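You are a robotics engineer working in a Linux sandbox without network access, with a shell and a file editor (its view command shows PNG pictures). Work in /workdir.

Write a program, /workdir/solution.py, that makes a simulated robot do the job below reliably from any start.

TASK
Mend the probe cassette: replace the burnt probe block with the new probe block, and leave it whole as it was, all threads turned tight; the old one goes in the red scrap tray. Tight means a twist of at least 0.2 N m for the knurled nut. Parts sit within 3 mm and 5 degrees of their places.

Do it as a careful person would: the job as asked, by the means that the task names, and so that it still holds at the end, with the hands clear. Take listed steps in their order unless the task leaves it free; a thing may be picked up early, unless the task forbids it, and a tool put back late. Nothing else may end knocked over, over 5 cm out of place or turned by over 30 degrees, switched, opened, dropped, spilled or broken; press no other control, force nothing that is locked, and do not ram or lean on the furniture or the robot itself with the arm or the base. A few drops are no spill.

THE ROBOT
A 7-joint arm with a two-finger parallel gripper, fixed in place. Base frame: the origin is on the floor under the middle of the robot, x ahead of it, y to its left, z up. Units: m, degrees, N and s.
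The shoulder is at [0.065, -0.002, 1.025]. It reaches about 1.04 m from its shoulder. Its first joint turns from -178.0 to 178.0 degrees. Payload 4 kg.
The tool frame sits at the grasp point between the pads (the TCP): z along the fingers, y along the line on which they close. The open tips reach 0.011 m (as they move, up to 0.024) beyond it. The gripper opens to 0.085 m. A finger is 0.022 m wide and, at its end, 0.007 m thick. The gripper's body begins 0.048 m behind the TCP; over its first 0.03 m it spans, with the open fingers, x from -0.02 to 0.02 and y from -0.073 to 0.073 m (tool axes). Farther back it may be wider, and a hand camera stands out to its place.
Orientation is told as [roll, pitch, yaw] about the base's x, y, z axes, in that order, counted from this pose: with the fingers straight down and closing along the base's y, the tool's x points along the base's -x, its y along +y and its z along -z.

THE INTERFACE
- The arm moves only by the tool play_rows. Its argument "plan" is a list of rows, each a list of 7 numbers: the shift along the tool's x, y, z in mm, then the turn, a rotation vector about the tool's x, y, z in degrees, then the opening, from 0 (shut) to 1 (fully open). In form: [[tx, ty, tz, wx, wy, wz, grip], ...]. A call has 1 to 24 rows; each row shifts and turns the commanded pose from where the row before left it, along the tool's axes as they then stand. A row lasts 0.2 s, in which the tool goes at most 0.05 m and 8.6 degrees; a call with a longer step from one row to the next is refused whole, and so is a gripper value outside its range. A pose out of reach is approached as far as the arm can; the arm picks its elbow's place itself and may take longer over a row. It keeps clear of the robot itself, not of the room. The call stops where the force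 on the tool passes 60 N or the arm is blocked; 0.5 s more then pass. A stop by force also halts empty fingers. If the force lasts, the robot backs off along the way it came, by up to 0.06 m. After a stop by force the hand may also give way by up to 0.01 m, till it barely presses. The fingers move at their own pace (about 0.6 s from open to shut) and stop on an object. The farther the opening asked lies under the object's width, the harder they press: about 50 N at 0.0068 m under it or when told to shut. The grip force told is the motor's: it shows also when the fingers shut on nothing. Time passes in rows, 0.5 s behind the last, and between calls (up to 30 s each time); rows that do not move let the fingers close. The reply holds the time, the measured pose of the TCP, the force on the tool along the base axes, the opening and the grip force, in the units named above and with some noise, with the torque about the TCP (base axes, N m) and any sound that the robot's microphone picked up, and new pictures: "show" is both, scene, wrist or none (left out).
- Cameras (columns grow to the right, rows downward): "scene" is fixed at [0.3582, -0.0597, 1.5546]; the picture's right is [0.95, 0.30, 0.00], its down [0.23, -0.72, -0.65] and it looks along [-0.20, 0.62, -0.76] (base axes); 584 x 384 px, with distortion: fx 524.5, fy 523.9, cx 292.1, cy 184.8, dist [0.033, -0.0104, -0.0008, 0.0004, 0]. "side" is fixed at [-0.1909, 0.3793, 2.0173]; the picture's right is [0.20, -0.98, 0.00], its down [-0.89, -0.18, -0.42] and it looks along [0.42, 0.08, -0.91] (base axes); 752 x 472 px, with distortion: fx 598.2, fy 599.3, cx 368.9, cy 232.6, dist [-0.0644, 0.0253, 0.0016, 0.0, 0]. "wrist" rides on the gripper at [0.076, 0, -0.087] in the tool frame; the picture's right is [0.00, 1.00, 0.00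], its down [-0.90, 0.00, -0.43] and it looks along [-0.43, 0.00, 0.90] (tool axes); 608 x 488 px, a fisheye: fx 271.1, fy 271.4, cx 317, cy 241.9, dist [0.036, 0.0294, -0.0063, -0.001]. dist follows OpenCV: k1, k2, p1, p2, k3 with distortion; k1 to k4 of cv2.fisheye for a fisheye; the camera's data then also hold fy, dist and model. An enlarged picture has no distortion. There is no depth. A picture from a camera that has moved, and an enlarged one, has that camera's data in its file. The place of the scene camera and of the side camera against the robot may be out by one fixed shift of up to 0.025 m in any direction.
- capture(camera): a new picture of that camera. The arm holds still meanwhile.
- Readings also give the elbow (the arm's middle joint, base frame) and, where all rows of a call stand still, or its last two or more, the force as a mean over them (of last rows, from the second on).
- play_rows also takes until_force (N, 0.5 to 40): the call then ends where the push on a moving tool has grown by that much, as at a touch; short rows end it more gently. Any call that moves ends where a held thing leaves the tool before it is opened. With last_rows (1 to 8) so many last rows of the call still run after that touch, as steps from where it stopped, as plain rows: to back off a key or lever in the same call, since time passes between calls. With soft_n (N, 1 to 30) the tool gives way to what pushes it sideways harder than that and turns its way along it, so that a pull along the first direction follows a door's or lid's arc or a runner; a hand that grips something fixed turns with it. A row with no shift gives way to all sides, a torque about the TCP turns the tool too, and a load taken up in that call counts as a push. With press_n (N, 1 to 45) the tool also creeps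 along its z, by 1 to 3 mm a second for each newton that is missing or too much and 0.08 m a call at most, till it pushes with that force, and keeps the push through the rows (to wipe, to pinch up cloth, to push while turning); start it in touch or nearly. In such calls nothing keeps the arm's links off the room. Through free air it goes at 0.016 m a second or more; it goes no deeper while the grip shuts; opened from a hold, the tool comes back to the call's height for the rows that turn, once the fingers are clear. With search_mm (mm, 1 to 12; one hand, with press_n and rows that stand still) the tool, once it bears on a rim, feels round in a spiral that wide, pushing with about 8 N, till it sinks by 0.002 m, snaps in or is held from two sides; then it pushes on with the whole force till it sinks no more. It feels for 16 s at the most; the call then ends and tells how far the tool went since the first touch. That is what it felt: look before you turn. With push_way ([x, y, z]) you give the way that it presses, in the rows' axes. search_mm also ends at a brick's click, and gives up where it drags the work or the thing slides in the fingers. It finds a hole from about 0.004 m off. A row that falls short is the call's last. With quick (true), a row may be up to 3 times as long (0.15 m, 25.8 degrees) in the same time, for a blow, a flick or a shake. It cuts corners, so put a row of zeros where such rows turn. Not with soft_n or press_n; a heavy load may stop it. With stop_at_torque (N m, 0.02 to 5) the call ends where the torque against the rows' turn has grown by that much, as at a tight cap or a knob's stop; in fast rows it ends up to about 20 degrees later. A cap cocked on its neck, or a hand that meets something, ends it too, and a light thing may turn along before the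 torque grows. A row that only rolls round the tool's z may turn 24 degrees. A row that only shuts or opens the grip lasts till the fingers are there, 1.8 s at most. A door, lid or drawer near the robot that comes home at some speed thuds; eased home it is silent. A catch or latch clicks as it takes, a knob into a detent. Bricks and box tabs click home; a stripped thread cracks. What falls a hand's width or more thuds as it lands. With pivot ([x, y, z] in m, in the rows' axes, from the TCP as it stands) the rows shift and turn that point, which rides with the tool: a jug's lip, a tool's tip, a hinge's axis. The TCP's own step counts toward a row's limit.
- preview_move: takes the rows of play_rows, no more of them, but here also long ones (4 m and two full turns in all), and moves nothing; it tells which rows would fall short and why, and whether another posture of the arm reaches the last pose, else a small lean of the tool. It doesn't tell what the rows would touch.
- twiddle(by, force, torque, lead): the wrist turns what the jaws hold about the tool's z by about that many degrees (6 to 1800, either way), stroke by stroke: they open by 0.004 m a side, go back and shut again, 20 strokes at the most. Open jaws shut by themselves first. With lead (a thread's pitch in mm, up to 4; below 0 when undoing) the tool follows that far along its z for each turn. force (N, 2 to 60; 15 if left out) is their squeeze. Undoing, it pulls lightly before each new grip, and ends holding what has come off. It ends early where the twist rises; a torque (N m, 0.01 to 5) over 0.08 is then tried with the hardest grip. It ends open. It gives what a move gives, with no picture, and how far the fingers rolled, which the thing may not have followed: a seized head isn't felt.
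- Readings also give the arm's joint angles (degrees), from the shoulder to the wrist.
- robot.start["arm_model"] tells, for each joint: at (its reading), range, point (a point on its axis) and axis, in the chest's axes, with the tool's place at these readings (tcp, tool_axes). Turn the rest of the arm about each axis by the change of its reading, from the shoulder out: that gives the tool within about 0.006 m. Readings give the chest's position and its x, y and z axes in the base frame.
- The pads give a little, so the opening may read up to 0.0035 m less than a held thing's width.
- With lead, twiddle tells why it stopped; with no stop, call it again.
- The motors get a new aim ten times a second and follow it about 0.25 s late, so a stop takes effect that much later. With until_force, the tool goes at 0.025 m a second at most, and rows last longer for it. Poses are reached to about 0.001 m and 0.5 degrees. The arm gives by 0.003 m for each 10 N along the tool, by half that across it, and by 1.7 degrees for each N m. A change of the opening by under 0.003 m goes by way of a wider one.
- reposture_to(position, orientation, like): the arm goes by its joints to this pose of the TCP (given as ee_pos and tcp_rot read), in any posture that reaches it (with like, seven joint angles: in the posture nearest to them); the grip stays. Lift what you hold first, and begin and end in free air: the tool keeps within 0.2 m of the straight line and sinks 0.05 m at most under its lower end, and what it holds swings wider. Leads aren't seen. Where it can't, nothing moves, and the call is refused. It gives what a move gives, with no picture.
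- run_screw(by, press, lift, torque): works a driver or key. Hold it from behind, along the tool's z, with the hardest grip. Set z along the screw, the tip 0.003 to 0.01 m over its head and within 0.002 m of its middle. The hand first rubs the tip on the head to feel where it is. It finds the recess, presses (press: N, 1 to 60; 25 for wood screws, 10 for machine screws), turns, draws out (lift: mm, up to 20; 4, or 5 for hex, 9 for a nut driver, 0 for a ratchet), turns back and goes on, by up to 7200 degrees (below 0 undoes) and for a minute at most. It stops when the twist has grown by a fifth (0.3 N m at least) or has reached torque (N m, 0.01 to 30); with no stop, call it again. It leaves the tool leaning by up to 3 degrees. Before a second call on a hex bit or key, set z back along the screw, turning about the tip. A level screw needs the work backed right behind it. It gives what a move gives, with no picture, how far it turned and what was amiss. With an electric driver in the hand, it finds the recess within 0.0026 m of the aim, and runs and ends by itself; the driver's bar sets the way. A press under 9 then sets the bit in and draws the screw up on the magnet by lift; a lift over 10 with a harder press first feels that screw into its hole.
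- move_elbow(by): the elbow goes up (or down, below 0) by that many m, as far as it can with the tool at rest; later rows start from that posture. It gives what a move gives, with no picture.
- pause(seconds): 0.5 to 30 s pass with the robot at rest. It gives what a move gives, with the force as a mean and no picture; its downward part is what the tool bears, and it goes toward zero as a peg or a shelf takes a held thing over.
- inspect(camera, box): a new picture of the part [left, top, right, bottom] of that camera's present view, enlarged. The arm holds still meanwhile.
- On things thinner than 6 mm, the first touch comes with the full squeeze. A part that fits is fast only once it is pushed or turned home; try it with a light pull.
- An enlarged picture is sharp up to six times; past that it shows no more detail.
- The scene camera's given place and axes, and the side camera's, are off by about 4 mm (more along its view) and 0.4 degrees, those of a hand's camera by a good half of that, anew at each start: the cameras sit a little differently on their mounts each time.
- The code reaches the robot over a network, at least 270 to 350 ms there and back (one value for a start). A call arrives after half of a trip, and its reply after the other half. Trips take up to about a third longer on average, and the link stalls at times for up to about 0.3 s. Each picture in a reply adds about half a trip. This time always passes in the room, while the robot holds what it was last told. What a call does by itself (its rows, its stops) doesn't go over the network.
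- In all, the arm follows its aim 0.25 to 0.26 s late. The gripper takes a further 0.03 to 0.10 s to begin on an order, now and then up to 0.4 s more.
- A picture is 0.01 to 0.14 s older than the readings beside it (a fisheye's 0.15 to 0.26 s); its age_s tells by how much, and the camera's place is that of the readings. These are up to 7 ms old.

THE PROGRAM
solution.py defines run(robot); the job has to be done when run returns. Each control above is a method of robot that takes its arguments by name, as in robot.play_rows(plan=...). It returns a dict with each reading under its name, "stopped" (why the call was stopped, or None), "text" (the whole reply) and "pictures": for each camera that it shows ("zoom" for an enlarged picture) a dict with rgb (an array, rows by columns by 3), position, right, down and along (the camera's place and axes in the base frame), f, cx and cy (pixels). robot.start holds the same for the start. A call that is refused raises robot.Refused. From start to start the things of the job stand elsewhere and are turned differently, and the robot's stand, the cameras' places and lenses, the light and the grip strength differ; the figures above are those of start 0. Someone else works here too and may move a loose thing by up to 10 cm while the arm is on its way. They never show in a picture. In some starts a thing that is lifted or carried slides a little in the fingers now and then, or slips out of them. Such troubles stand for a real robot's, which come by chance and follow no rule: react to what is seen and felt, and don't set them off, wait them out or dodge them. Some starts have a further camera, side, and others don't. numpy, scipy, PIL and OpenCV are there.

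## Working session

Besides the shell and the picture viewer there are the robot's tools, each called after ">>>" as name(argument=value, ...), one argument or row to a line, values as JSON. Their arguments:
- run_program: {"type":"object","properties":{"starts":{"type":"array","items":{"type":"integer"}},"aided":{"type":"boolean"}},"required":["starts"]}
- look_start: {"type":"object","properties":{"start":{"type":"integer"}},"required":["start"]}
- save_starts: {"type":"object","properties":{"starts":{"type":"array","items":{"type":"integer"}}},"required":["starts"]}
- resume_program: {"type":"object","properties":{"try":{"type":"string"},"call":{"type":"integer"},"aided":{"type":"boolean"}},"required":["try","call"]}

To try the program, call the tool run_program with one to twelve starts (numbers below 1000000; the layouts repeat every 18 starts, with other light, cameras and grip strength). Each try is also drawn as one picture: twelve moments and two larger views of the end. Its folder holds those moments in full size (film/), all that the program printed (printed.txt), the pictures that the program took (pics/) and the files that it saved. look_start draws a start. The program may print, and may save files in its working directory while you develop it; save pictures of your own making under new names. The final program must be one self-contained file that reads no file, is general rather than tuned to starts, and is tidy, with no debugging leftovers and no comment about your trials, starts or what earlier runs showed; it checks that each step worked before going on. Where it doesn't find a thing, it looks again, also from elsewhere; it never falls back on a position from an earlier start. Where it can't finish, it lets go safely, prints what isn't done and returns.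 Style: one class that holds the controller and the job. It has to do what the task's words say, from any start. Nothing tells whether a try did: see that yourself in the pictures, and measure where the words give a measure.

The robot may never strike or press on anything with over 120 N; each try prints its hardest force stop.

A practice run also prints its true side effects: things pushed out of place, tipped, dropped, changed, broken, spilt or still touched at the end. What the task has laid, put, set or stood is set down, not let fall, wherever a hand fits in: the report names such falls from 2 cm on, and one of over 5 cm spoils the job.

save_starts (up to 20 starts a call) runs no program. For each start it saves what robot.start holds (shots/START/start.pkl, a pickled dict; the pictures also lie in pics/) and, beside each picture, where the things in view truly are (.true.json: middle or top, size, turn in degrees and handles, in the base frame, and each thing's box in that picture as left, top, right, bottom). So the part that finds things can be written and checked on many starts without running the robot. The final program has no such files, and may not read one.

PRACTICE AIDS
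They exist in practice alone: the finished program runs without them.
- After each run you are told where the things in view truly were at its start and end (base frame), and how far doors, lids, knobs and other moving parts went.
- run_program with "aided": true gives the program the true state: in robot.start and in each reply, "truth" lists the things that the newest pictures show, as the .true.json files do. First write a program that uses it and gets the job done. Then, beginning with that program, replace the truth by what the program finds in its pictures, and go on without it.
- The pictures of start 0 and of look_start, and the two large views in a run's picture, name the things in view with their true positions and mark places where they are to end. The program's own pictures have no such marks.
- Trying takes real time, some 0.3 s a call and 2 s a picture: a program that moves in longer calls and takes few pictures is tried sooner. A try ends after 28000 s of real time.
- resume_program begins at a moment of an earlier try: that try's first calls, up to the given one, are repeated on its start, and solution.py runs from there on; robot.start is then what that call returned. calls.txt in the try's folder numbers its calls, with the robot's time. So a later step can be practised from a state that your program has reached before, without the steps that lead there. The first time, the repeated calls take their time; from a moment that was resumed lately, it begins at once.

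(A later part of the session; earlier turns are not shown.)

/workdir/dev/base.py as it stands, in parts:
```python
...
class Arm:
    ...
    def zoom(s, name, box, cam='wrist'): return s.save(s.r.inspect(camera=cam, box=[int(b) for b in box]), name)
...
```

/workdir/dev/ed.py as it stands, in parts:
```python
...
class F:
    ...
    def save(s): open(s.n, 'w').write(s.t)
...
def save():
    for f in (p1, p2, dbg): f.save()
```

View /tmp/end045.png

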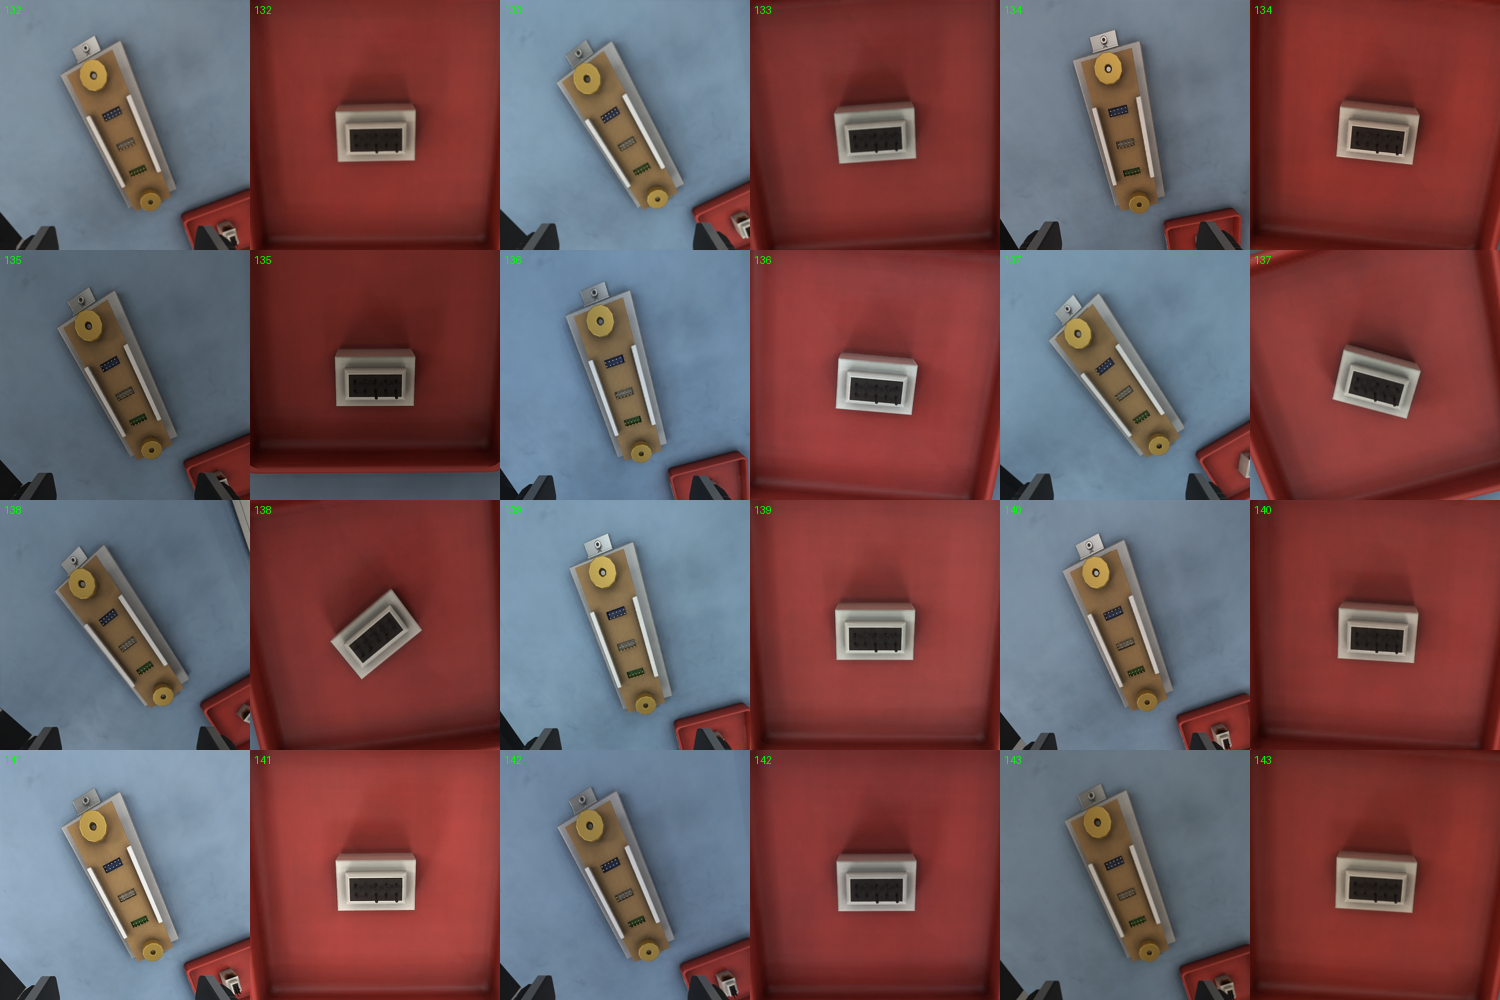

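>>> run_program(
  starts=[121,337,144,145,146,147,148,149,150,151,152,153],
)

```text
start 121: the program ran to its end; ended at 1066 s after 541 calls; force stops 0; side effects: none; picture: runs/046_start121/film.png
truly, at the start (base frame, m): probe block middle [0.488, 0.246, 0.775], turned -90.0 degrees; probe block middle [0.488, 0.174, 0.775], turned -90.0 degrees; new probe block middle [0.41, 0.466, 0.761], turned 13.0 degrees; retainer plate middle [0.488, 0.21, 0.782], turned -90.0 degrees; guide plate middle [0.488, 0.21, 0.793], turned -90.0 degrees; knurled nut middle [0.488, 0.284, 0.799], turned -90.0 degrees; knurled nut middle [0.488, 0.136, 0.799], turned -90.0 degrees; burnt probe block middle [0.488, 0.21, 0.775], turned -90.0 degrees; red scrap tray top [0.578, 0.0, 0.744], turned -90.0 degrees; scrap tray middle [0.578, 0.0, 0.752], turned -90.0 degrees
truly, at the end (base frame, m): probe block middle [0.488, 0.246, 0.775], turned -90.0 degrees; probe block middle [0.488, 0.174, 0.775], turned -90.0 degrees; new probe block middle [0.488, 0.21, 0.775], turned 90.0 degrees; retainer plate middle [0.489, 0.209, 0.782], turned -90.0 degrees; guide plate middle [0.488, 0.211, 0.793], turned -90.0 degrees; knurled nut middle [0.488, 0.284, 0.799], turned 102.0 degrees; knurled nut middle [0.488, 0.136, 0.799], turned 11.0 degrees; burnt probe block middle [0.58, 0.002, 0.765], turned 180.0 degrees; red scrap tray top [0.578, 0.0, 0.744], turned -90.0 degrees; scrap tray middle [0.578, 0.0, 0.752], turned -90.0 degrees; leaflet middle [0.822, 0.21, 0.873], turned -98.0 degrees; power relay middle [0.568, -0.335, 0.757], turned -100.0 degrees; power relay middle [0.638, -0.335, 0.757], turned -95.0 degrees; relay kit tray middle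 [0.643, -0.38, 0.746], turned -90.0 degrees; relay guard middle [0.715, -0.38, 0.76], turned -88.0 degrees
done: find the cassette, the new block and the tray
done: take the first nut off
done: take the second nut off
done: take the guide plate off
done: take the retainer plate off
done: tell the burnt block
done: put the burnt block in the tray
done: seat the new block
the retainer plate slipped out of the fingers
done: put the retainer plate back
done: put the guide plate back
nut turned to 0.36 N m
done: tighten the first nut
nut turned to 0.42 N m
done: tighten the second nut
done: check the whole

start 337: the program ran to its end; ended at 1025 s after 493 calls; force stops 0; side effects: none; picture: runs/046_start337/film.png
truly, at the start (base frame, m): probe block middle [0.488, 0.246, 0.775], turned -90.0 degrees; probe block middle [0.488, 0.174, 0.775], turned -90.0 degrees; new probe block middle [0.41, 0.466, 0.761], turned 13.0 degrees; retainer plate middle [0.488, 0.21, 0.782], turned -90.0 degrees; guide plate middle [0.488, 0.21, 0.793], turned -90.0 degrees; knurled nut middle [0.488, 0.284, 0.799], turned -90.0 degrees; knurled nut middle [0.488, 0.136, 0.799], turned -90.0 degrees; burnt probe block middle [0.488, 0.21, 0.775], turned -90.0 degrees; red scrap tray top [0.578, 0.0, 0.744], turned -90.0 degrees; scrap tray middle [0.578, 0.0, 0.752], turned -90.0 degrees; power relay middle [0.568, -0.335, 0.757], turned -100.0 degrees
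truly, at the end (base frame, m): probe block middle [0.488, 0.246, 0.775], turned -90.0 degrees; probe block middle [0.488, 0.174, 0.775], turned -90.0 degrees; new probe block middle [0.488, 0.21, 0.775], turned 90.0 degrees; retainer plate middle [0.487, 0.211, 0.782], turned -90.0 degrees; guide plate middle [0.488, 0.211, 0.793], turned -90.0 degrees; knurled nut middle [0.488, 0.284, 0.799], turned 98.0 degrees; knurled nut middle [0.488, 0.136, 0.799], turned 132.0 degrees; burnt probe block middle [0.58, 0.0, 0.765], turned -179.0 degrees; red scrap tray top [0.578, 0.0, 0.744], turned -90.0 degrees; scrap tray middle [0.578, 0.0, 0.752], turned -90.0 degrees; leaflet middle [0.822, 0.21, 0.873], turned -98.0 degrees; power relay middle [0.568, -0.335, 0.757], turned -100.0 degrees; power relay middle [0.638, -0.335, 0.757], turned -95.0 degrees; relay kit tray middle [0.643, -0.38, 0.746], turned -90.0 degrees; relay guard middle [0.715, -0.38, 0.76], turned -88.0 degrees
done: find the cassette, the new block and the tray
done: take the first nut off
done: take the second nut off
done: take the guide plate off
done: take the retainer plate off
done: tell the burnt block
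done: put the burnt block in the tray
done: seat the new block
done: put the retainer plate back
done: put the guide plate back
nut turned to 0.45 N m
done: tighten the first nut
nut turned to 0.41 N m
done: tighten the second nut
done: check the whole

start 144: the program ran to its end; ended at 1100 s after 534 calls; force stops 0; side effects: none; picture: runs/046_start144/film.png
truly, at the start (base frame, m): probe block middle [0.206, 0.554, 0.775], turned -45.0 degrees; probe block middle [0.257, 0.503, 0.775], turned -45.0 degrees; new probe block middle [0.105, 0.618, 0.761], turned 115.0 degrees; retainer plate middle [0.232, 0.529, 0.782], turned -45.0 degrees; guide plate middle [0.232, 0.529, 0.793], turned -45.0 degrees; knurled nut middle [0.18, 0.581, 0.799], turned -45.0 degrees; knurled nut middle [0.284, 0.477, 0.799], turned -45.0 degrees; burnt probe block middle [0.232, 0.529, 0.775], turned -45.0 degrees; red scrap tray top [0.444, 0.444, 0.744], turned -45.0 degrees
truly, at the end (base frame, m): probe block middle [0.207, 0.554, 0.775], turned -45.0 degrees; probe block middle [0.257, 0.503, 0.775], turned -45.0 degrees; new probe block middle [0.232, 0.529, 0.775], turned 135.0 degrees; retainer plate middle [0.232, 0.529, 0.782], turned -45.0 degrees; guide plate middle [0.231, 0.529, 0.793], turned -45.0 degrees; knurled nut middle [0.18, 0.581, 0.799], turned 23.0 degrees; knurled nut middle [0.284, 0.477, 0.799], turned 175.0 degrees; burnt probe block middle [0.447, 0.446, 0.765], turned -135.0 degrees; red scrap tray top [0.444, 0.444, 0.744], turned -45.0 degrees; scrap tray middle [0.444, 0.444, 0.752], turned -45.0 degrees; leaflet middle [0.467, 0.757, 0.873], turned -30.0 degrees; power relay middle [0.674, 0.2, 0.757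], turned -55.0 degrees; power relay middle [0.723, 0.25, 0.757], turned -50.0 degrees; relay kit tray middle [0.759, 0.221, 0.746], turned -45.0 degrees; relay guard middle [0.81, 0.272, 0.76], turned -43.0 degrees
done: find the cassette, the new block and the tray
done: take the first nut off
done: take the second nut off
done: take the guide plate off
done: take the retainer plate off
done: tell the burnt block
done: put the burnt block in the tray
done: seat the new block
done: put the retainer plate back
done: put the guide plate back
nut turned to 0.37 N m
done: tighten the first nut
nut turned to 0.40 N m
done: tighten the second nut
done: check the whole

start 145: the program ran to its end; ended at 1081 s after 514 calls; force stops 0; side effects: none; picture: runs/046_start145/film.png
truly, at the start (base frame, m): probe block middle [0.206, 0.554, 0.775], turned -45.0 degrees; probe block middle [0.257, 0.503, 0.775], turned -45.0 degrees; new probe block middle [0.251, 0.651, 0.761], turned -9.0 degrees; retainer plate middle [0.232, 0.529, 0.782], turned -45.0 degrees; guide plate middle [0.232, 0.529, 0.793], turned -45.0 degrees; knurled nut middle [0.18, 0.581, 0.799], turned -45.0 degrees; knurled nut middle [0.284, 0.477, 0.799], turned -45.0 degrees; burnt probe block middle [0.232, 0.529, 0.775], turned -45.0 degrees; red scrap tray top [0.444, 0.444, 0.744], turned -45.0 degrees
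truly, at the end (base frame, m): probe block middle [0.207, 0.554, 0.775], turned -45.0 degrees; probe block middle [0.257, 0.504, 0.775], turned -45.0 degrees; new probe block middle [0.232, 0.529, 0.775], turned 136.0 degrees; retainer plate middle [0.232, 0.53, 0.782], turned -45.0 degrees; guide plate middle [0.233, 0.529, 0.793], turned -45.0 degrees; knurled nut middle [0.18, 0.581, 0.799], turned 142.0 degrees; knurled nut middle [0.284, 0.477, 0.799], turned 173.0 degrees; burnt probe block middle [0.445, 0.444, 0.765], turned -135.0 degrees; red scrap tray top [0.444, 0.444, 0.744], turned -45.0 degrees; scrap tray middle [0.444, 0.444, 0.752], turned -45.0 degrees; leaflet middle [0.444, 0.735, 0.873], turned -51.0 degrees; power relay middle [0.674, 0.2, 0.757], turned -55.0 degrees; power relay middle [0.723, 0.25, 0.757], turned -50.0 degrees; relay kit tray middle [0.759, 0.221, 0.746], turned -45.0 degrees; relay guard middle [0.81, 0.272, 0.76], turned -43.0 degrees
done: find the cassette, the new block and the tray
done: take the first nut off
done: take the second nut off
done: take the guide plate off
done: take the retainer plate off
done: tell the burnt block
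done: put the burnt block in the tray
done: seat the new block
done: put the retainer plate back
done: put the guide plate back
nut turned to 0.37 N m
done: tighten the first nut
nut turned to 0.36 N m
done: tighten the second nut
done: check the whole

start 146: the program ran to its end; ended at 1060 s after 493 calls; force stops 0; side effects: none; picture: runs/046_start146/film.png
truly, at the start (base frame, m): probe block middle [0.277, 0.625, 0.775], turned -45.0 degrees; probe block middle [0.328, 0.574, 0.775], turned -45.0 degrees; new probe block middle [0.129, 0.638, 0.761], turned -113.0 degrees; retainer plate middle [0.303, 0.6, 0.782], turned -45.0 degrees; guide plate middle [0.303, 0.6, 0.793], turned -45.0 degrees; knurled nut middle [0.25, 0.652, 0.799], turned -45.0 degrees; knurled nut middle [0.355, 0.547, 0.799], turned -45.0 degrees; burnt probe block middle [0.303, 0.6, 0.775], turned -45.0 degrees; red scrap tray top [0.515, 0.515, 0.744], turned -45.0 degrees; scrap tray middle [0.515, 0.515, 0.752], turned -45.0 degrees
truly, at the end (base frame, m): probe block middle [0.277, 0.625, 0.775], turned -45.0 degrees; probe block middle [0.328, 0.574, 0.775], turned -45.0 degrees; new probe block middle [0.302, 0.6, 0.775], turned -45.0 degrees; retainer plate middle [0.302, 0.6, 0.782], turned -45.0 degrees; guide plate middle [0.303, 0.6, 0.793], turned -45.0 degrees; knurled nut middle [0.25, 0.652, 0.799], turned 173.0 degrees; knurled nut middle [0.355, 0.547, 0.799], turned 176.0 degrees; burnt probe block middle [0.516, 0.516, 0.765], turned -135.0 degrees; red scrap tray top [0.515, 0.515, 0.744], turned -45.0 degrees; scrap tray middle [0.515, 0.515, 0.752], turned -45.0 degrees; leaflet middle [0.501, 0.789, 0.873], turned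 -45.0 degrees; power relay middle [0.745, 0.271, 0.757], turned -55.0 degrees; power relay middle [0.794, 0.32, 0.757], turned -50.0 degrees; relay kit tray middle [0.829, 0.292, 0.746], turned -45.0 degrees; relay guard middle [0.88, 0.343, 0.76], turned -43.0 degrees
done: find the cassette, the new block and the tray
done: take the first nut off
done: take the second nut off
done: take the guide plate off
done: take the retainer plate off
done: tell the burnt block
done: put the burnt block in the tray
done: seat the new block
done: put the retainer plate back
done: put the guide plate back
nut turned to 0.40 N m
done: tighten the first nut
nut turned to 0.48 N m
done: tighten the second nut
done: check the whole

start 147: the program ran to its end; ended at 1138 s after 551 calls; force stops 0; side effects: none; picture: runs/046_start147/film.png
truly, at the start (base frame, m): probe block middle [0.348, 0.554, 0.775], turned -45.0 degrees; probe block middle [0.399, 0.503, 0.775], turned -45.0 degrees; new probe block middle [0.355, 0.773, 0.761], turned 143.0 degrees; retainer plate middle [0.373, 0.529, 0.782], turned -45.0 degrees; guide plate middle [0.373, 0.529, 0.793], turned -45.0 degrees; knurled nut middle [0.321, 0.581, 0.799], turned -45.0 degrees; knurled nut middle [0.426, 0.477, 0.799], turned -45.0 degrees; burnt probe block middle [0.373, 0.529, 0.775], turned -45.0 degrees; red scrap tray top [0.585, 0.444, 0.744], turned -45.0 degrees
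truly, at the end (base frame, m): probe block middle [0.348, 0.555, 0.775], turned -45.0 degrees; probe block middle [0.398, 0.503, 0.775], turned -45.0 degrees; new probe block middle [0.373, 0.529, 0.775], turned -45.0 degrees; retainer plate middle [0.373, 0.53, 0.782], turned -45.0 degrees; guide plate middle [0.373, 0.528, 0.793], turned -45.0 degrees; knurled nut middle [0.321, 0.581, 0.799], turned -155.0 degrees; knurled nut middle [0.426, 0.477, 0.799], turned 146.0 degrees; burnt probe block middle [0.587, 0.444, 0.765], turned -135.0 degrees; red scrap tray top [0.585, 0.444, 0.744], turned -45.0 degrees; scrap tray middle [0.585, 0.444, 0.752], turned -45.0 degrees; leaflet middle [0.598, 0.761, 0.873], turned -39.0 degrees; power relay middle [0.815, 0.2, 0.757], turned -55.0 degrees; power relay middle [0.865, 0.25, 0.757], turned -50.0 degrees; relay kit tray middle [0.9, 0.221, 0.746], turned -45.0 degrees; relay guard middle [0.951, 0.272, 0.76], turned -43.0 degrees
done: find the cassette, the new block and the tray
done: take the first nut off
done: take the second nut off
done: take the guide plate off
done: take the retainer plate off
done: tell the burnt block
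done: put the burnt block in the tray
done: seat the new block
done: put the retainer plate back
done: put the guide plate back
nut turned to 0.37 N m
done: tighten the first nut
nut turned to 0.40 N m
done: tighten the second nut
done: check the whole

start 148: the program ran to its end; ended at 1146 s after 568 calls; force stops 0; side effects: none; picture: runs/046_start148/film.png
truly, at the start (base frame, m): probe block middle [0.313, 0.519, 0.775], turned -45.0 degrees; probe block middle [0.363, 0.468, 0.775], turned -45.0 degrees; new probe block middle [0.435, 0.642, 0.761], turned 75.0 degrees; retainer plate middle [0.338, 0.494, 0.782], turned -45.0 degrees; guide plate middle [0.338, 0.494, 0.793], turned -45.0 degrees; knurled nut middle [0.286, 0.546, 0.799], turned -45.0 degrees; knurled nut middle [0.39, 0.441, 0.799], turned -45.0 degrees; burnt probe block middle [0.338, 0.494, 0.775], turned -45.0 degrees; red scrap tray top [0.55, 0.409, 0.744], turned -45.0 degrees; scrap tray middle [0.55, 0.409, 0.752], turned -45.0 degrees
truly, at the end (base frame, m): probe block middle [0.313, 0.519, 0.775], turned -45.0 degrees; probe block middle [0.364, 0.468, 0.775], turned -45.0 degrees; new probe block middle [0.338, 0.494, 0.775], turned 135.0 degrees; retainer plate middle [0.338, 0.494, 0.782], turned -45.0 degrees; guide plate middle [0.338, 0.493, 0.793], turned -45.0 degrees; knurled nut middle [0.286, 0.546, 0.799], turned 53.0 degrees; knurled nut middle [0.39, 0.441, 0.799], turned 55.0 degrees; burnt probe block middle [0.553, 0.411, 0.765], turned -135.0 degrees; red scrap tray top [0.55, 0.409, 0.744], turned -45.0 degrees; scrap tray middle [0.55, 0.409, 0.752], turned -45.0 degrees; power relay middle [0.78, 0.165, 0.757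], turned -55.0 degrees; leaflet middle [0.581, 0.745, 0.873], turned -48.0 degrees; power relay middle [0.829, 0.214, 0.757], turned -50.0 degrees; relay kit tray middle [0.865, 0.186, 0.746], turned -45.0 degrees; relay guard middle [0.916, 0.237, 0.76], turned -43.0 degrees
done: find the cassette, the new block and the tray
done: take the first nut off
done: take the second nut off
done: take the guide plate off
done: take the retainer plate off
done: tell the burnt block
done: put the burnt block in the tray
done: seat the new block
the retainer plate slipped out of the fingers
done: put the retainer plate back
done: put the guide plate back
nut turned to 0.39 N m
done: tighten the first nut
nut turned to 0.45 N m
done: tighten the second nut
done: check the whole

start 149: the program ran to its end; ended at 1082 s after 535 calls; force stops 0; side effects: none; picture: runs/046_start149/film.png
truly, at the start (base frame, m): probe block middle [0.206, 0.554, 0.775], turned -45.0 degrees; probe block middle [0.257, 0.503, 0.775], turned -45.0 degrees; new probe block middle [0.243, 0.72, 0.761], turned -170.0 degrees; retainer plate middle [0.232, 0.529, 0.782], turned -45.0 degrees; guide plate middle [0.232, 0.529, 0.793], turned -45.0 degrees; knurled nut middle [0.18, 0.581, 0.799], turned -45.0 degrees; knurled nut middle [0.284, 0.477, 0.799], turned -45.0 degrees; burnt probe block middle [0.232, 0.529, 0.775], turned -45.0 degrees; red scrap tray top [0.444, 0.444, 0.744], turned -45.0 degrees; power relay middle [0.674, 0.2, 0.757], turned -55.0 degrees; power relay middle [0.723, 0.25, 0.757], turned -50.0 degrees; scrap tray middle [0.444, 0.444, 0.752], turned -45.0 degrees; relay kit tray middle [0.759, 0.221, 0.746], turned -45.0 degrees
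truly, at the end (base frame, m): probe block middle [0.206, 0.554, 0.775], turned -45.0 degrees; probe block middle [0.257, 0.503, 0.775], turned -45.0 degrees; new probe block middle [0.232, 0.529, 0.775], turned -45.0 degrees; retainer plate middle [0.232, 0.528, 0.782], turned -45.0 degrees; guide plate middle [0.231, 0.529, 0.793], turned -45.0 degrees; knurled nut middle [0.18, 0.581, 0.799], turned 24.0 degrees; knurled nut middle [0.284, 0.477, 0.799], turned 177.0 degrees; burnt probe block middle [0.446, 0.446, 0.765], turned -134.0 degrees; red scrap tray top [0.444, 0.444, 0.744], turned -45.0 degrees; scrap tray middle [0.444, 0.444, 0.752], turned -45.0 degrees; leaflet middle [0.438, 0.728, 0.873], turned -45.0 degrees; power relay middle [0.674, 0.2, 0.757], turned -55.0 degrees; power relay middle [0.723, 0.25, 0.757], turned -50.0 degrees; relay kit tray middle [0.759, 0.221, 0.746], turned -45.0 degrees; relay guard middle [0.81, 0.272, 0.76], turned -43.0 degrees
done: find the cassette, the new block and the tray
done: take the first nut off
done: take the second nut off
done: take the guide plate off
done: take the retainer plate off
done: tell the burnt block
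done: put the burnt block in the tray
done: seat the new block
the retainer plate slipped out of the fingers
done: put the retainer plate back
done: put the guide plate back
nut turned to 0.39 N m
done: tighten the first nut
nut turned to 0.37 N m
done: tighten the second nut
done: check the whole

start 150: the program ran to its end; ended at 1054 s after 487 calls; force stops 0; side effects: none; picture: runs/046_start150/film.png
truly, at the start (base frame, m): probe block middle [0.277, 0.554, 0.775], turned -45.0 degrees; probe block middle [0.328, 0.503, 0.775], turned -45.0 degrees; new probe block middle [0.348, 0.663, 0.761], turned 114.0 degrees; retainer plate middle [0.303, 0.529, 0.782], turned -45.0 degrees; guide plate middle [0.303, 0.529, 0.793], turned -45.0 degrees; knurled nut middle [0.25, 0.581, 0.799], turned -45.0 degrees; knurled nut middle [0.355, 0.477, 0.799], turned -45.0 degrees; burnt probe block middle [0.303, 0.529, 0.775], turned -45.0 degrees; red scrap tray top [0.515, 0.444, 0.744], turned -45.0 degrees
truly, at the end (base frame, m): probe block middle [0.277, 0.555, 0.775], turned -45.0 degrees; probe block middle [0.328, 0.504, 0.775], turned -45.0 degrees; new probe block middle [0.302, 0.529, 0.775], turned 135.0 degrees; retainer plate middle [0.302, 0.53, 0.782], turned -45.0 degrees; guide plate middle [0.302, 0.53, 0.793], turned -45.0 degrees; knurled nut middle [0.25, 0.581, 0.799], turned 56.0 degrees; knurled nut middle [0.355, 0.477, 0.799], turned 26.0 degrees; burnt probe block middle [0.516, 0.445, 0.765], turned -135.0 degrees; red scrap tray top [0.515, 0.444, 0.744], turned -45.0 degrees; scrap tray middle [0.515, 0.444, 0.752], turned -45.0 degrees; leaflet middle [0.517, 0.748, 0.873], turned -52.0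 degrees; power relay middle [0.745, 0.2, 0.757], turned -55.0 degrees; power relay middle [0.794, 0.25, 0.757], turned -50.0 degrees; relay kit tray middle [0.829, 0.221, 0.746], turned -45.0 degrees; relay guard middle [0.88, 0.272, 0.76], turned -43.0 degrees
done: find the cassette, the new block and the tray
done: take the first nut off
done: take the second nut off
done: take the guide plate off
done: take the retainer plate off
done: tell the burnt block
done: put the burnt block in the tray
done: seat the new block
done: put the retainer plate back
done: put the guide plate back
nut turned to 0.46 N m
done: tighten the first nut
nut turned to 0.43 N m
done: tighten the second nut
done: check the whole

start 151: the program ran to its end; ended at 1084 s after 508 calls; force stops 0; side effects: none; picture: runs/046_start151/film.png
truly, at the start (base frame, m): probe block middle [0.348, 0.554, 0.775], turned -45.0 degrees; probe block middle [0.399, 0.503, 0.775], turned -45.0 degrees; new probe block middle [0.333, 0.481, 0.761], turned 141.0 degrees; retainer plate middle [0.373, 0.529, 0.782], turned -45.0 degrees; guide plate middle [0.373, 0.529, 0.793], turned -45.0 degrees; knurled nut middle [0.321, 0.581, 0.799], turned -45.0 degrees; knurled nut middle [0.426, 0.477, 0.799], turned -45.0 degrees; burnt probe block middle [0.373, 0.529, 0.775], turned -45.0 degrees; red scrap tray top [0.585, 0.444, 0.744], turned -45.0 degrees
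truly, at the end (base frame, m): probe block middle [0.348, 0.554, 0.775], turned -45.0 degrees; probe block middle [0.399, 0.503, 0.775], turned -45.0 degrees; new probe block middle [0.373, 0.528, 0.775], turned 135.0 degrees; retainer plate middle [0.373, 0.529, 0.782], turned -45.0 degrees; guide plate middle [0.373, 0.53, 0.793], turned -45.0 degrees; knurled nut middle [0.321, 0.581, 0.799], turned 175.0 degrees; knurled nut middle [0.426, 0.477, 0.799], turned 25.0 degrees; burnt probe block middle [0.588, 0.446, 0.765], turned -135.0 degrees; red scrap tray top [0.585, 0.444, 0.744], turned -45.0 degrees; scrap tray middle [0.585, 0.444, 0.752], turned -45.0 degrees; leaflet middle [0.58, 0.724, 0.873], turned -51.0 degrees; power relay middle [0.815, 0.2, 0.757], turned -55.0 degrees; power relay middle [0.865, 0.25, 0.757], turned -50.0 degrees; relay kit tray middle [0.9, 0.221, 0.746], turned -45.0 degrees; relay guard middle [0.951, 0.272, 0.76], turned -43.0 degrees
done: find the cassette, the new block and the tray
done: take the first nut off
done: take the second nut off
done: take the guide plate off
done: take the retainer plate off
done: tell the burnt block
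done: put the burnt block in the tray
done: seat the new block
done: put the retainer plate back
done: put the guide plate back
nut turned to 0.37 N m
done: tighten the first nut
nut turned to 0.36 N m
done: tighten the second nut
done: check the whole

start 152: the program ran to its end; ended at 1048 s after 523 calls; force stops 0; side effects: none; picture: runs/046_start152/film.png
truly, at the start (base frame, m): probe block middle [0.488, 0.296, 0.775], turned -90.0 degrees; probe block middle [0.488, 0.224, 0.775], turned -90.0 degrees; new probe block middle [0.443, 0.413, 0.761], turned -52.0 degrees; retainer plate middle [0.488, 0.26, 0.782], turned -90.0 degrees; guide plate middle [0.488, 0.26, 0.793], turned -90.0 degrees; knurled nut middle [0.488, 0.334, 0.799], turned -90.0 degrees; knurled nut middle [0.488, 0.186, 0.799], turned -90.0 degrees; burnt probe block middle [0.488, 0.26, 0.775], turned -90.0 degrees; red scrap tray top [0.578, 0.05, 0.744], turned -90.0 degrees; power relay middle [0.568, -0.285, 0.757], turned -100.0 degrees; power relay middle [0.638, -0.285, 0.757], turned -95.0 degrees; scrap tray middle [0.578, 0.05, 0.752], turned -90.0 degrees; relay kit tray middle [0.643, -0.33, 0.746], turned -90.0 degrees; relay guard middle [0.715, -0.33, 0.76], turned -88.0 degrees
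truly, at the end (base frame, m): probe block middle [0.488, 0.296, 0.775], turned -90.0 degrees; probe block middle [0.488, 0.224, 0.775], turned -90.0 degrees; new probe block middle [0.488, 0.26, 0.775], turned -90.0 degrees; retainer plate middle [0.488, 0.261, 0.782], turned -90.0 degrees; guide plate middle [0.488, 0.26, 0.793], turned -90.0 degrees; knurled nut middle [0.488, 0.334, 0.799], turned 100.0 degrees; knurled nut middle [0.488, 0.186, 0.799], turned 129.0 degrees; burnt probe block middle [0.579, 0.05, 0.765], turned 180.0 degrees; red scrap tray top [0.578, 0.05, 0.744], turned -90.0 degrees; scrap tray middle [0.578, 0.05, 0.752], turned -90.0 degrees; leaflet middle [0.79, 0.266, 0.873], turned -97.0 degrees; power relay middle [0.568, -0.285, 0.757], turned -100.0 degrees; power relay middle [0.638, -0.285, 0.757], turned -95.0 degrees; relay kit tray middle [0.643, -0.33, 0.746], turned -90.0 degrees; relay guard middle [0.715, -0.33, 0.76], turned -88.0 degrees
done: find the cassette, the new block and the tray
done: take the first nut off
done: take the second nut off
done: take the guide plate off
done: take the retainer plate off
done: tell the burnt block
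done: put the burnt block in the tray
done: seat the new block
done: put the retainer plate back
done: put the guide plate back
nut turned to 0.42 N m
done: tighten the first nut
nut turned to 0.36 N m
done: tighten the second nut
done: check the whole

start 153: the program ran to its end; ended at 1121 s after 532 calls; force stops 0; side effects: none; picture: runs/046_start153/film.png
truly, at the start (base frame, m): probe block middle [0.348, 0.625, 0.775], turned -45.0 degrees; probe block middle [0.399, 0.574, 0.775], turned -45.0 degrees; new probe block middle [0.235, 0.549, 0.761], turned -95.0 degrees; retainer plate middle [0.373, 0.6, 0.782], turned -45.0 degrees; guide plate middle [0.373, 0.6, 0.793], turned -45.0 degrees; knurled nut middle [0.321, 0.652, 0.799], turned -45.0 degrees; knurled nut middle [0.426, 0.547, 0.799], turned -45.0 degrees; burnt probe block middle [0.373, 0.6, 0.775], turned -45.0 degrees; red scrap tray top [0.585, 0.515, 0.744], turned -45.0 degrees
truly, at the end (base frame, m): probe block middle [0.348, 0.625, 0.775], turned -45.0 degrees; probe block middle [0.399, 0.574, 0.775], turned -45.0 degrees; new probe block middle [0.373, 0.6, 0.775], turned -45.0 degrees; retainer plate middle [0.373, 0.6, 0.782], turned -45.0 degrees; guide plate middle [0.374, 0.6, 0.793], turned -45.0 degrees; knurled nut middle [0.321, 0.652, 0.799], turned 173.0 degrees; knurled nut middle [0.426, 0.547, 0.799], turned 26.0 degrees; burnt probe block middle [0.572, 0.501, 0.765], turned -135.0 degrees; red scrap tray top [0.585, 0.515, 0.744], turned -45.0 degrees; scrap tray middle [0.585, 0.515, 0.752], turned -45.0 degrees; leaflet middle [0.581, 0.804, 0.873], turned -52.0 degrees; power relay middle [0.815, 0.271, 0.757], turned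 -55.0 degrees; power relay middle [0.865, 0.32, 0.757], turned -50.0 degrees; relay kit tray middle [0.9, 0.292, 0.746], turned -45.0 degrees
done: find the cassette, the new block and the tray
done: take the first nut off
done: take the second nut off
done: take the guide plate off
done: take the retainer plate off
done: tell the burnt block
done: put the burnt block in the tray
done: seat the new block
the retainer plate slipped out of the fingers
done: put the retainer plate back
done: put the guide plate back
nut turned to 0.39 N m
done: tighten the first nut
nut turned to 0.38 N m
done: tighten the second nut
done: check the whole
```

```bash
cd /workdir; python - <<'E'
import glob
from PIL import Image, ImageDraw
W=Image.new('RGB',(6*250,4*250))
for i,d in enumerate(sorted(glob.glob('runs/046_*'))):
    ps=sorted(glob.glob(d+'/pics/*.png'))
    for k,p in enumerate((ps[-8],ps[-1])):
        im=Image.open(p).convert('RGB').resize((250,250)); ImageDraw.Draw(im).text((4,4),d[-3:],fill=(0,255,0))
        W.paste(im,((i%3*2+k)*250,i//3*250))
W.save('/tmp/end046.png')
ps=sorted(glob.glob('runs/046_start145/pics/*zoom.png'))
W=Image.new('RGB',(10*150,8*150))
for i,p in enumerate(ps[:80]):
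    im=Image.open(p).convert('RGB').resize((150,150)); ImageDraw.Draw(im).text((4,4),p.split('/')[-1][:3],fill=(0,255,0)); W.paste(im,(i%10*150,i//10*150))
W.save('/tmp/all145.png')
E
cat shots/300/pics/*wrist*.true.json | head -c 1800
```

```text
{"time_s": 0.0, "things": [{"name": "probe block", "centre": [0.419, 0.554, 0.775], "size": [0.02, 0.032, 0.043], "yaw": -45.0, "tilt": 0, "foot_top_z": [0.754, 0.797], "box": [376, 320, 394, 345]}, {"name": "probe block", "centre": [0.47, 0.503, 0.775], "size": [0.02, 0.032, 0.043], "yaw": -45.0, "tilt": 0, "foot_top_z": [0.754, 0.797], "box": [347, 340, 364, 363]}, {"name": "new probe block", "centre": [0.26, 0.614, 0.761], "size": [0.02, 0.032, 0.043], "yaw": -36.0, "tilt": 0, "foot_top_z": [0.74, 0.783], "box": [418, 238, 443, 264]}, {"name": "retainer plate", "centre": [0.444, 0.529, 0.782], "size": [0.176, 0.044, 0.008], "yaw": -45.0, "tilt": 0, "foot_top_z": [0.778, 0.786], "box": [331, 312, 408, 363]}, {"name": "guide plate", "centre": [0.444, 0.529, 0.793], "size": [0.176, 0.052, 0.014], "yaw": -45.0, "tilt": 0, "foot_top_z": [0.786, 0.8], "box": [329, 313, 412, 374]}, {"name": "knurled nut", "centre": [0.392, 0.581, 0.799], "size": [0.026, 0.026, 0.018], "yaw": -45.0, "tilt": 0, "foot_top_z": [0.79, 0.808], "box": [399, 324, 415, 340]}, {"name": "knurled nut", "centre": [0.496, 0.477, 0.799], "size": [0.026, 0.026, 0.018], "yaw": -45.0, "tilt": 0, "foot_top_z": [0.79, 0.808], "box": [337, 365, 351, 379]}, {"name": "burnt probe block", "centre": [0.444, 0.529, 0.775], "size": [0.02, 0.032, 0.043], "yaw": -45.0, "tilt": 0, "foot_top_z": [0.754, 0.797], "box": [361, 331, 378, 354]}, {"name": "red scrap tray", "top": [0.656, 0.444, 0.744], "size": [0.108, 0.108], "yaw": -45.0}]}
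```

View /tmp/end046.png

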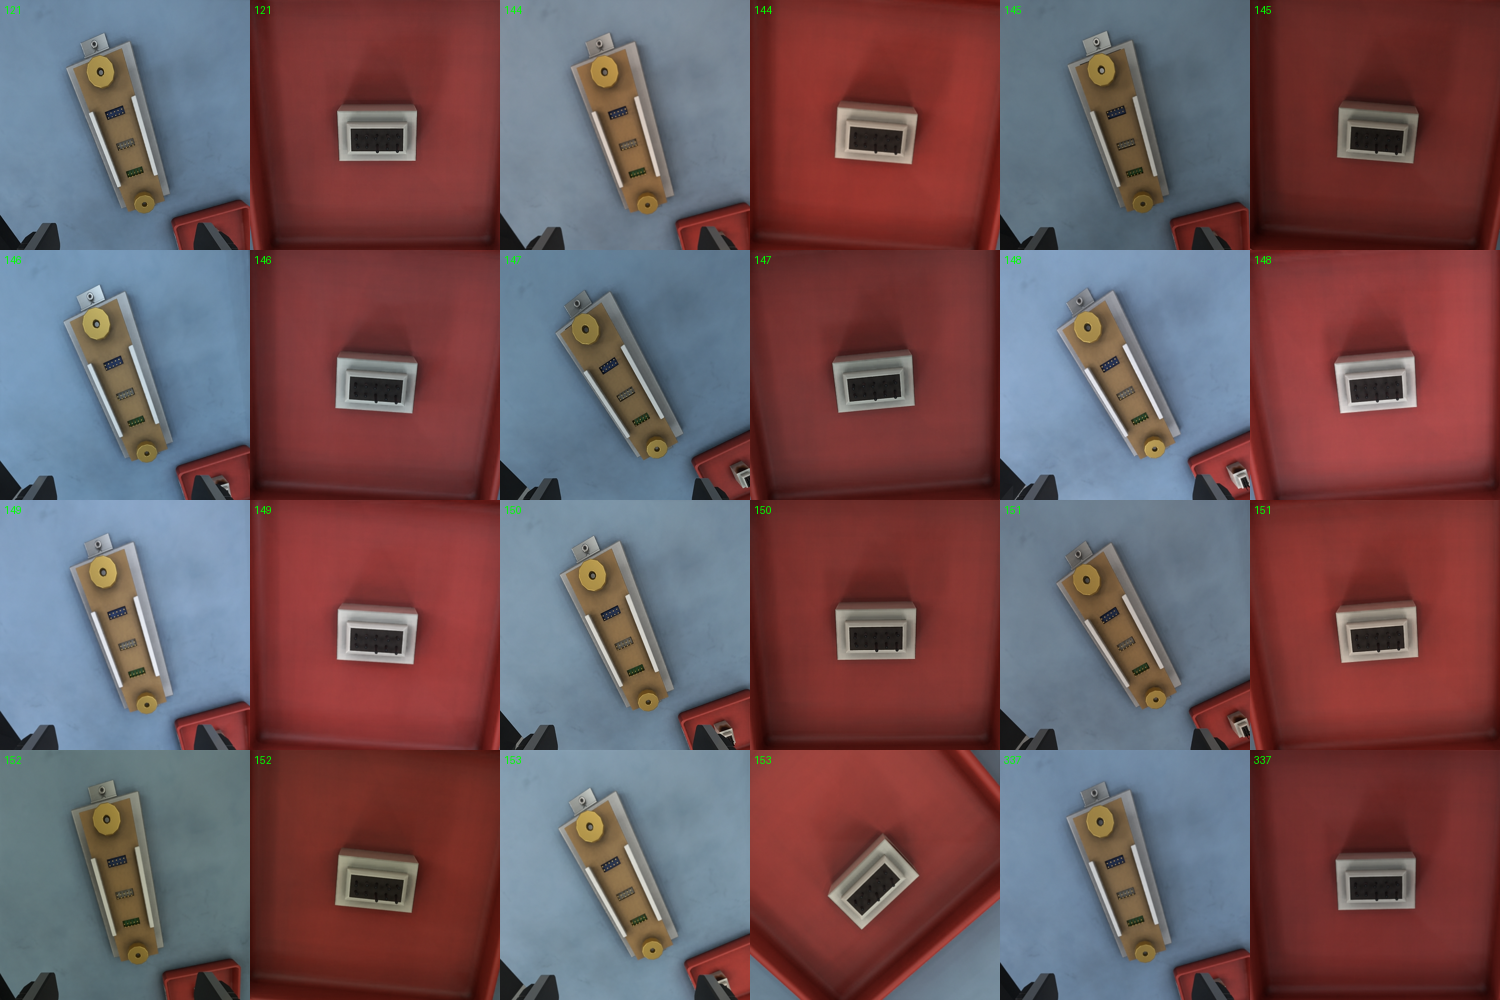

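View /tmp/all145.png

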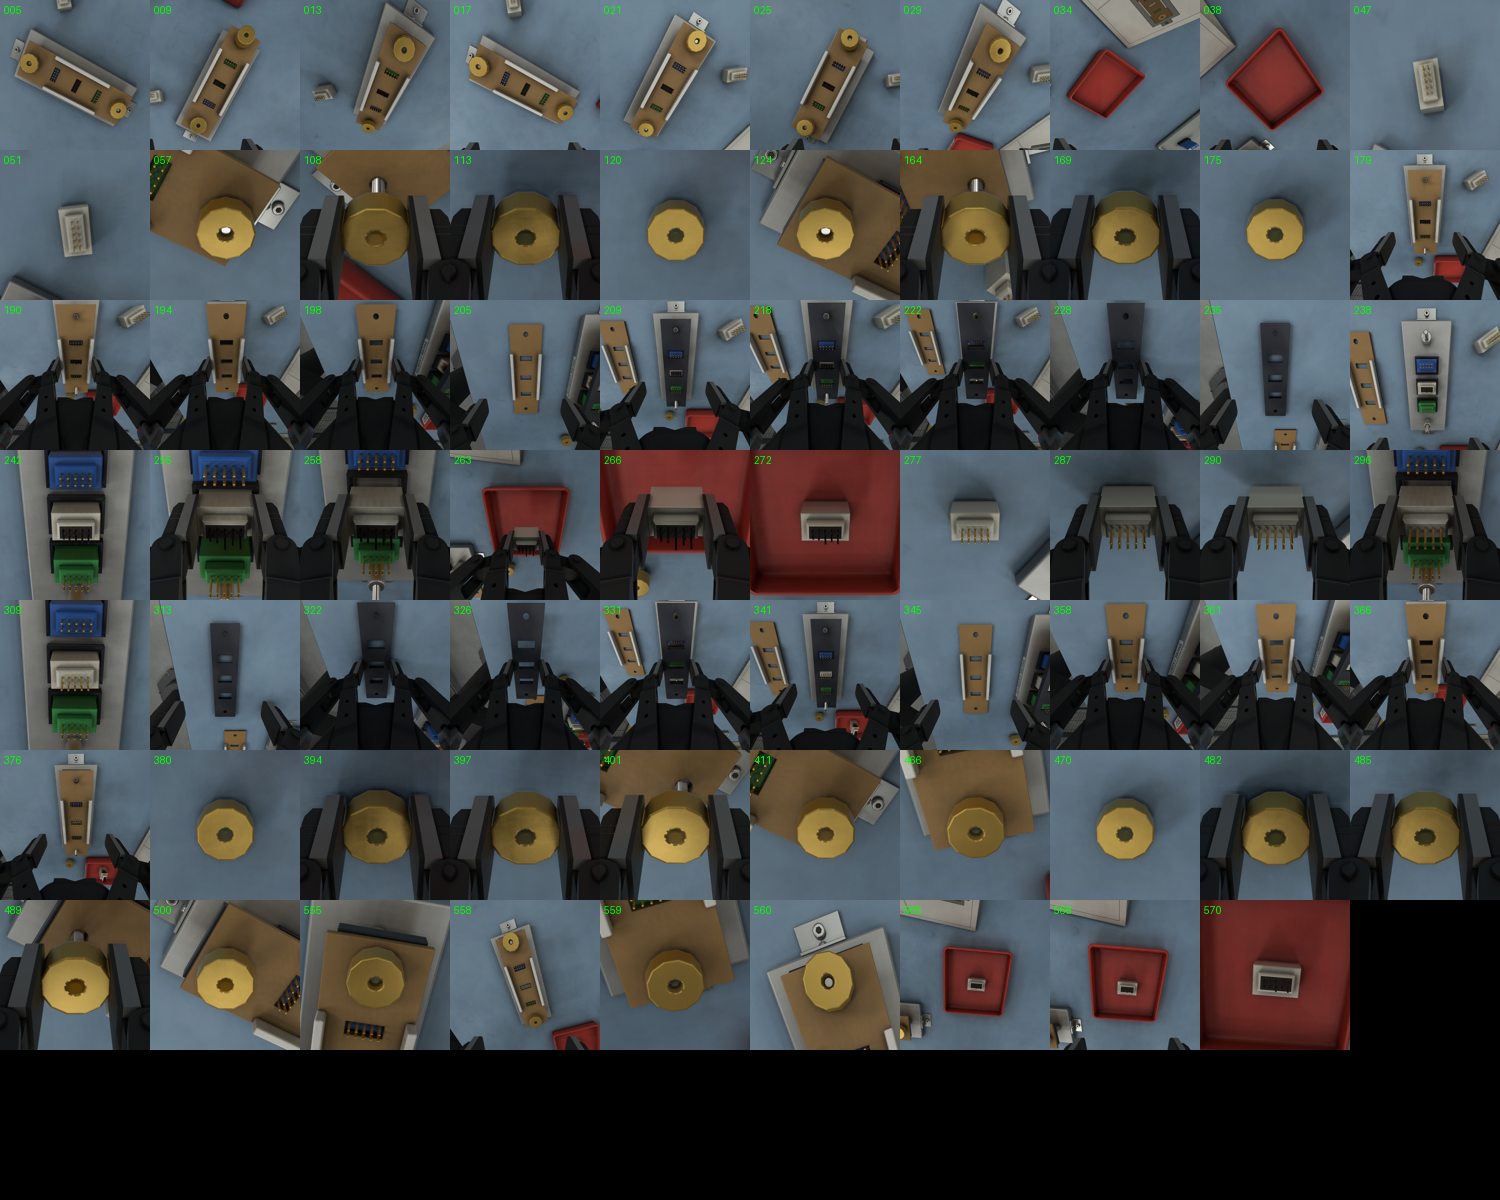

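```bash
cd /workdir; python - <<'E'
import glob
from PIL import Image, ImageDraw
W=Image.new('RGB',(4*380,2*380))
for r,n in enumerate((145,146)):
    ps=sorted(glob.glob(f'runs/046_start{n}/pics/*zoom.png'))
    for c,i in enumerate((10,36,38,40)):
        im=Image.open(ps[i]).convert('RGB').resize((380,380)); ImageDraw.Draw(im).text((4,4),f"{n} {ps[i].split('/')[-1][:3]}",fill=(0,255,0)); W.paste(im,(c*380,r*380))
W.save('/tmp/sym.png')
E
cmp solution.py runs/046_start153/solution.py && echo same; grep -c slipped runs/04[56]_*/printed.txt | grep -v ':0'; grep -h "nut turned" runs/04[56]_*/printed.txt | awk '{print $4}' | sort -n | sed -n '1p;$p'; grep -l "Stopped" runs/04[56]_*/printed.txt | wc -l
```

```text
same
runs/045_start132/printed.txt:1
runs/045_start138/printed.txt:1
runs/045_start139/printed.txt:1
runs/045_start143/printed.txt:2
runs/046_start121/printed.txt:1
runs/046_start148/printed.txt:1
runs/046_start149/printed.txt:1
runs/046_start153/printed.txt:1
0.36
0.48
0
```

View /tmp/sym.png

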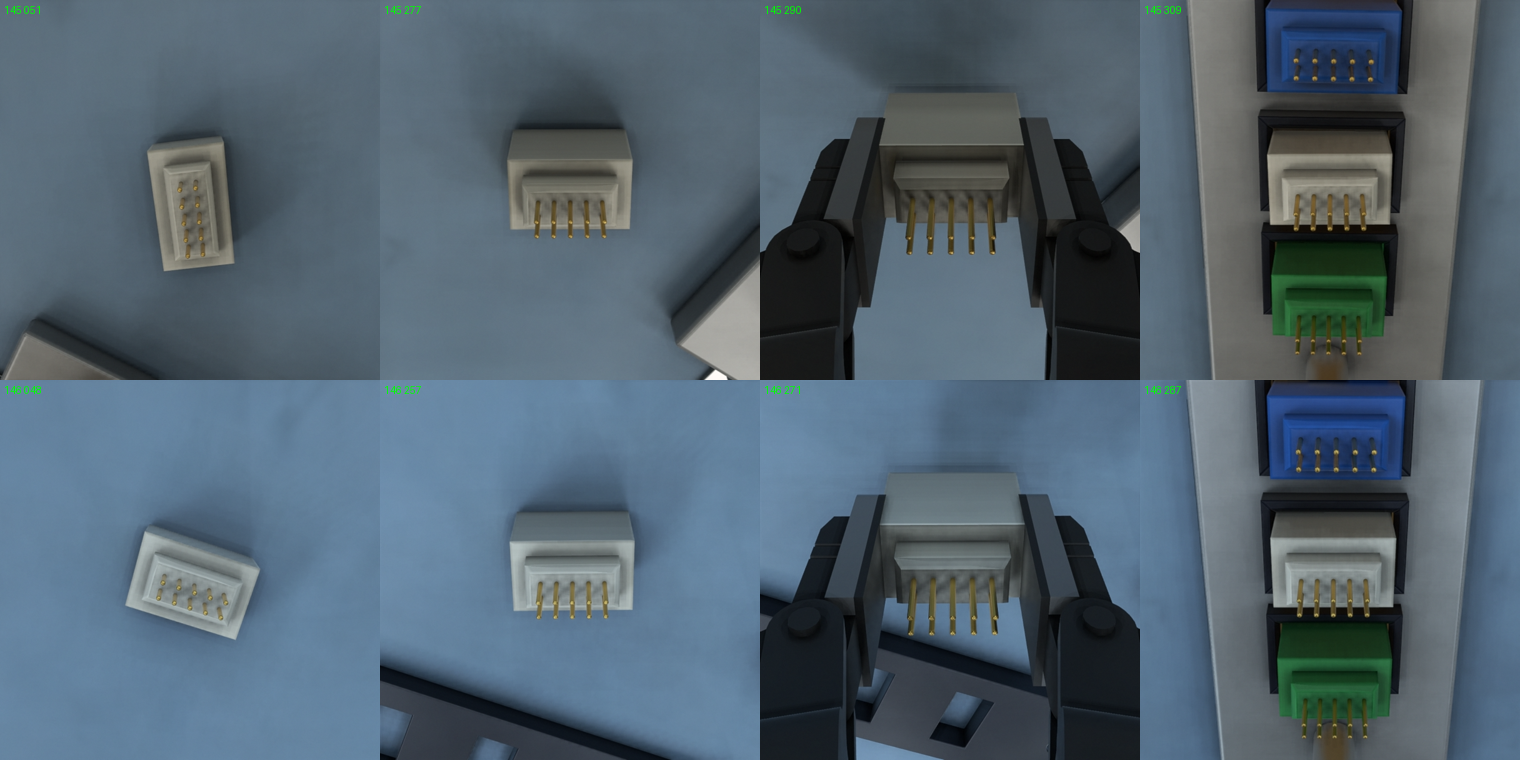

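```bash
cd /workdir; grep -H -E "Stopped|slipped" runs/022_*/printed.txt runs/023_*/printed.txt runs/039_*/printed.txt | cut -c1-190; md5sum solution.py; rm -rf __pycache__
```

```text
runs/022_start114/printed.txt:the retainer plate slipped out of the fingers
runs/022_start118/printed.txt:the retainer plate slipped out of the fingers
runs/022_start118/printed.txt:the retainer plate slipped out of the fingers
runs/022_start119/printed.txt:the new probe block slipped out of the fingers
runs/022_start119/printed.txt:the retainer plate slipped out of the fingers
runs/023_start109/printed.txt:the guide plate slipped out of the fingers
runs/023_start113/printed.txt:the burnt probe block slipped out of the fingers
runs/023_start113/printed.txt:Stopped: the burnt probe block cannot be gripped as it lies. Not done: put the burnt block in the tray; seat the new block; put the retainer plate back; put the
runs/023_start119/printed.txt:the guide plate slipped out of the fingers
runs/039_start121/printed.txt:Stopped: the arm does not get to its goal. Not done: find the cassette, the new block and the tray; take the first nut off; take the second nut off; take the gu
runs/039_start123/printed.txt:the retainer plate slipped out of the fingers
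runs/039_start127/printed.txt:the burnt probe block slipped out of the fingers
runs/039_start127/printed.txt:the new probe block slipped out of the fingers
c94a00882c16613bd017d537f4db2cea  solution.py
```

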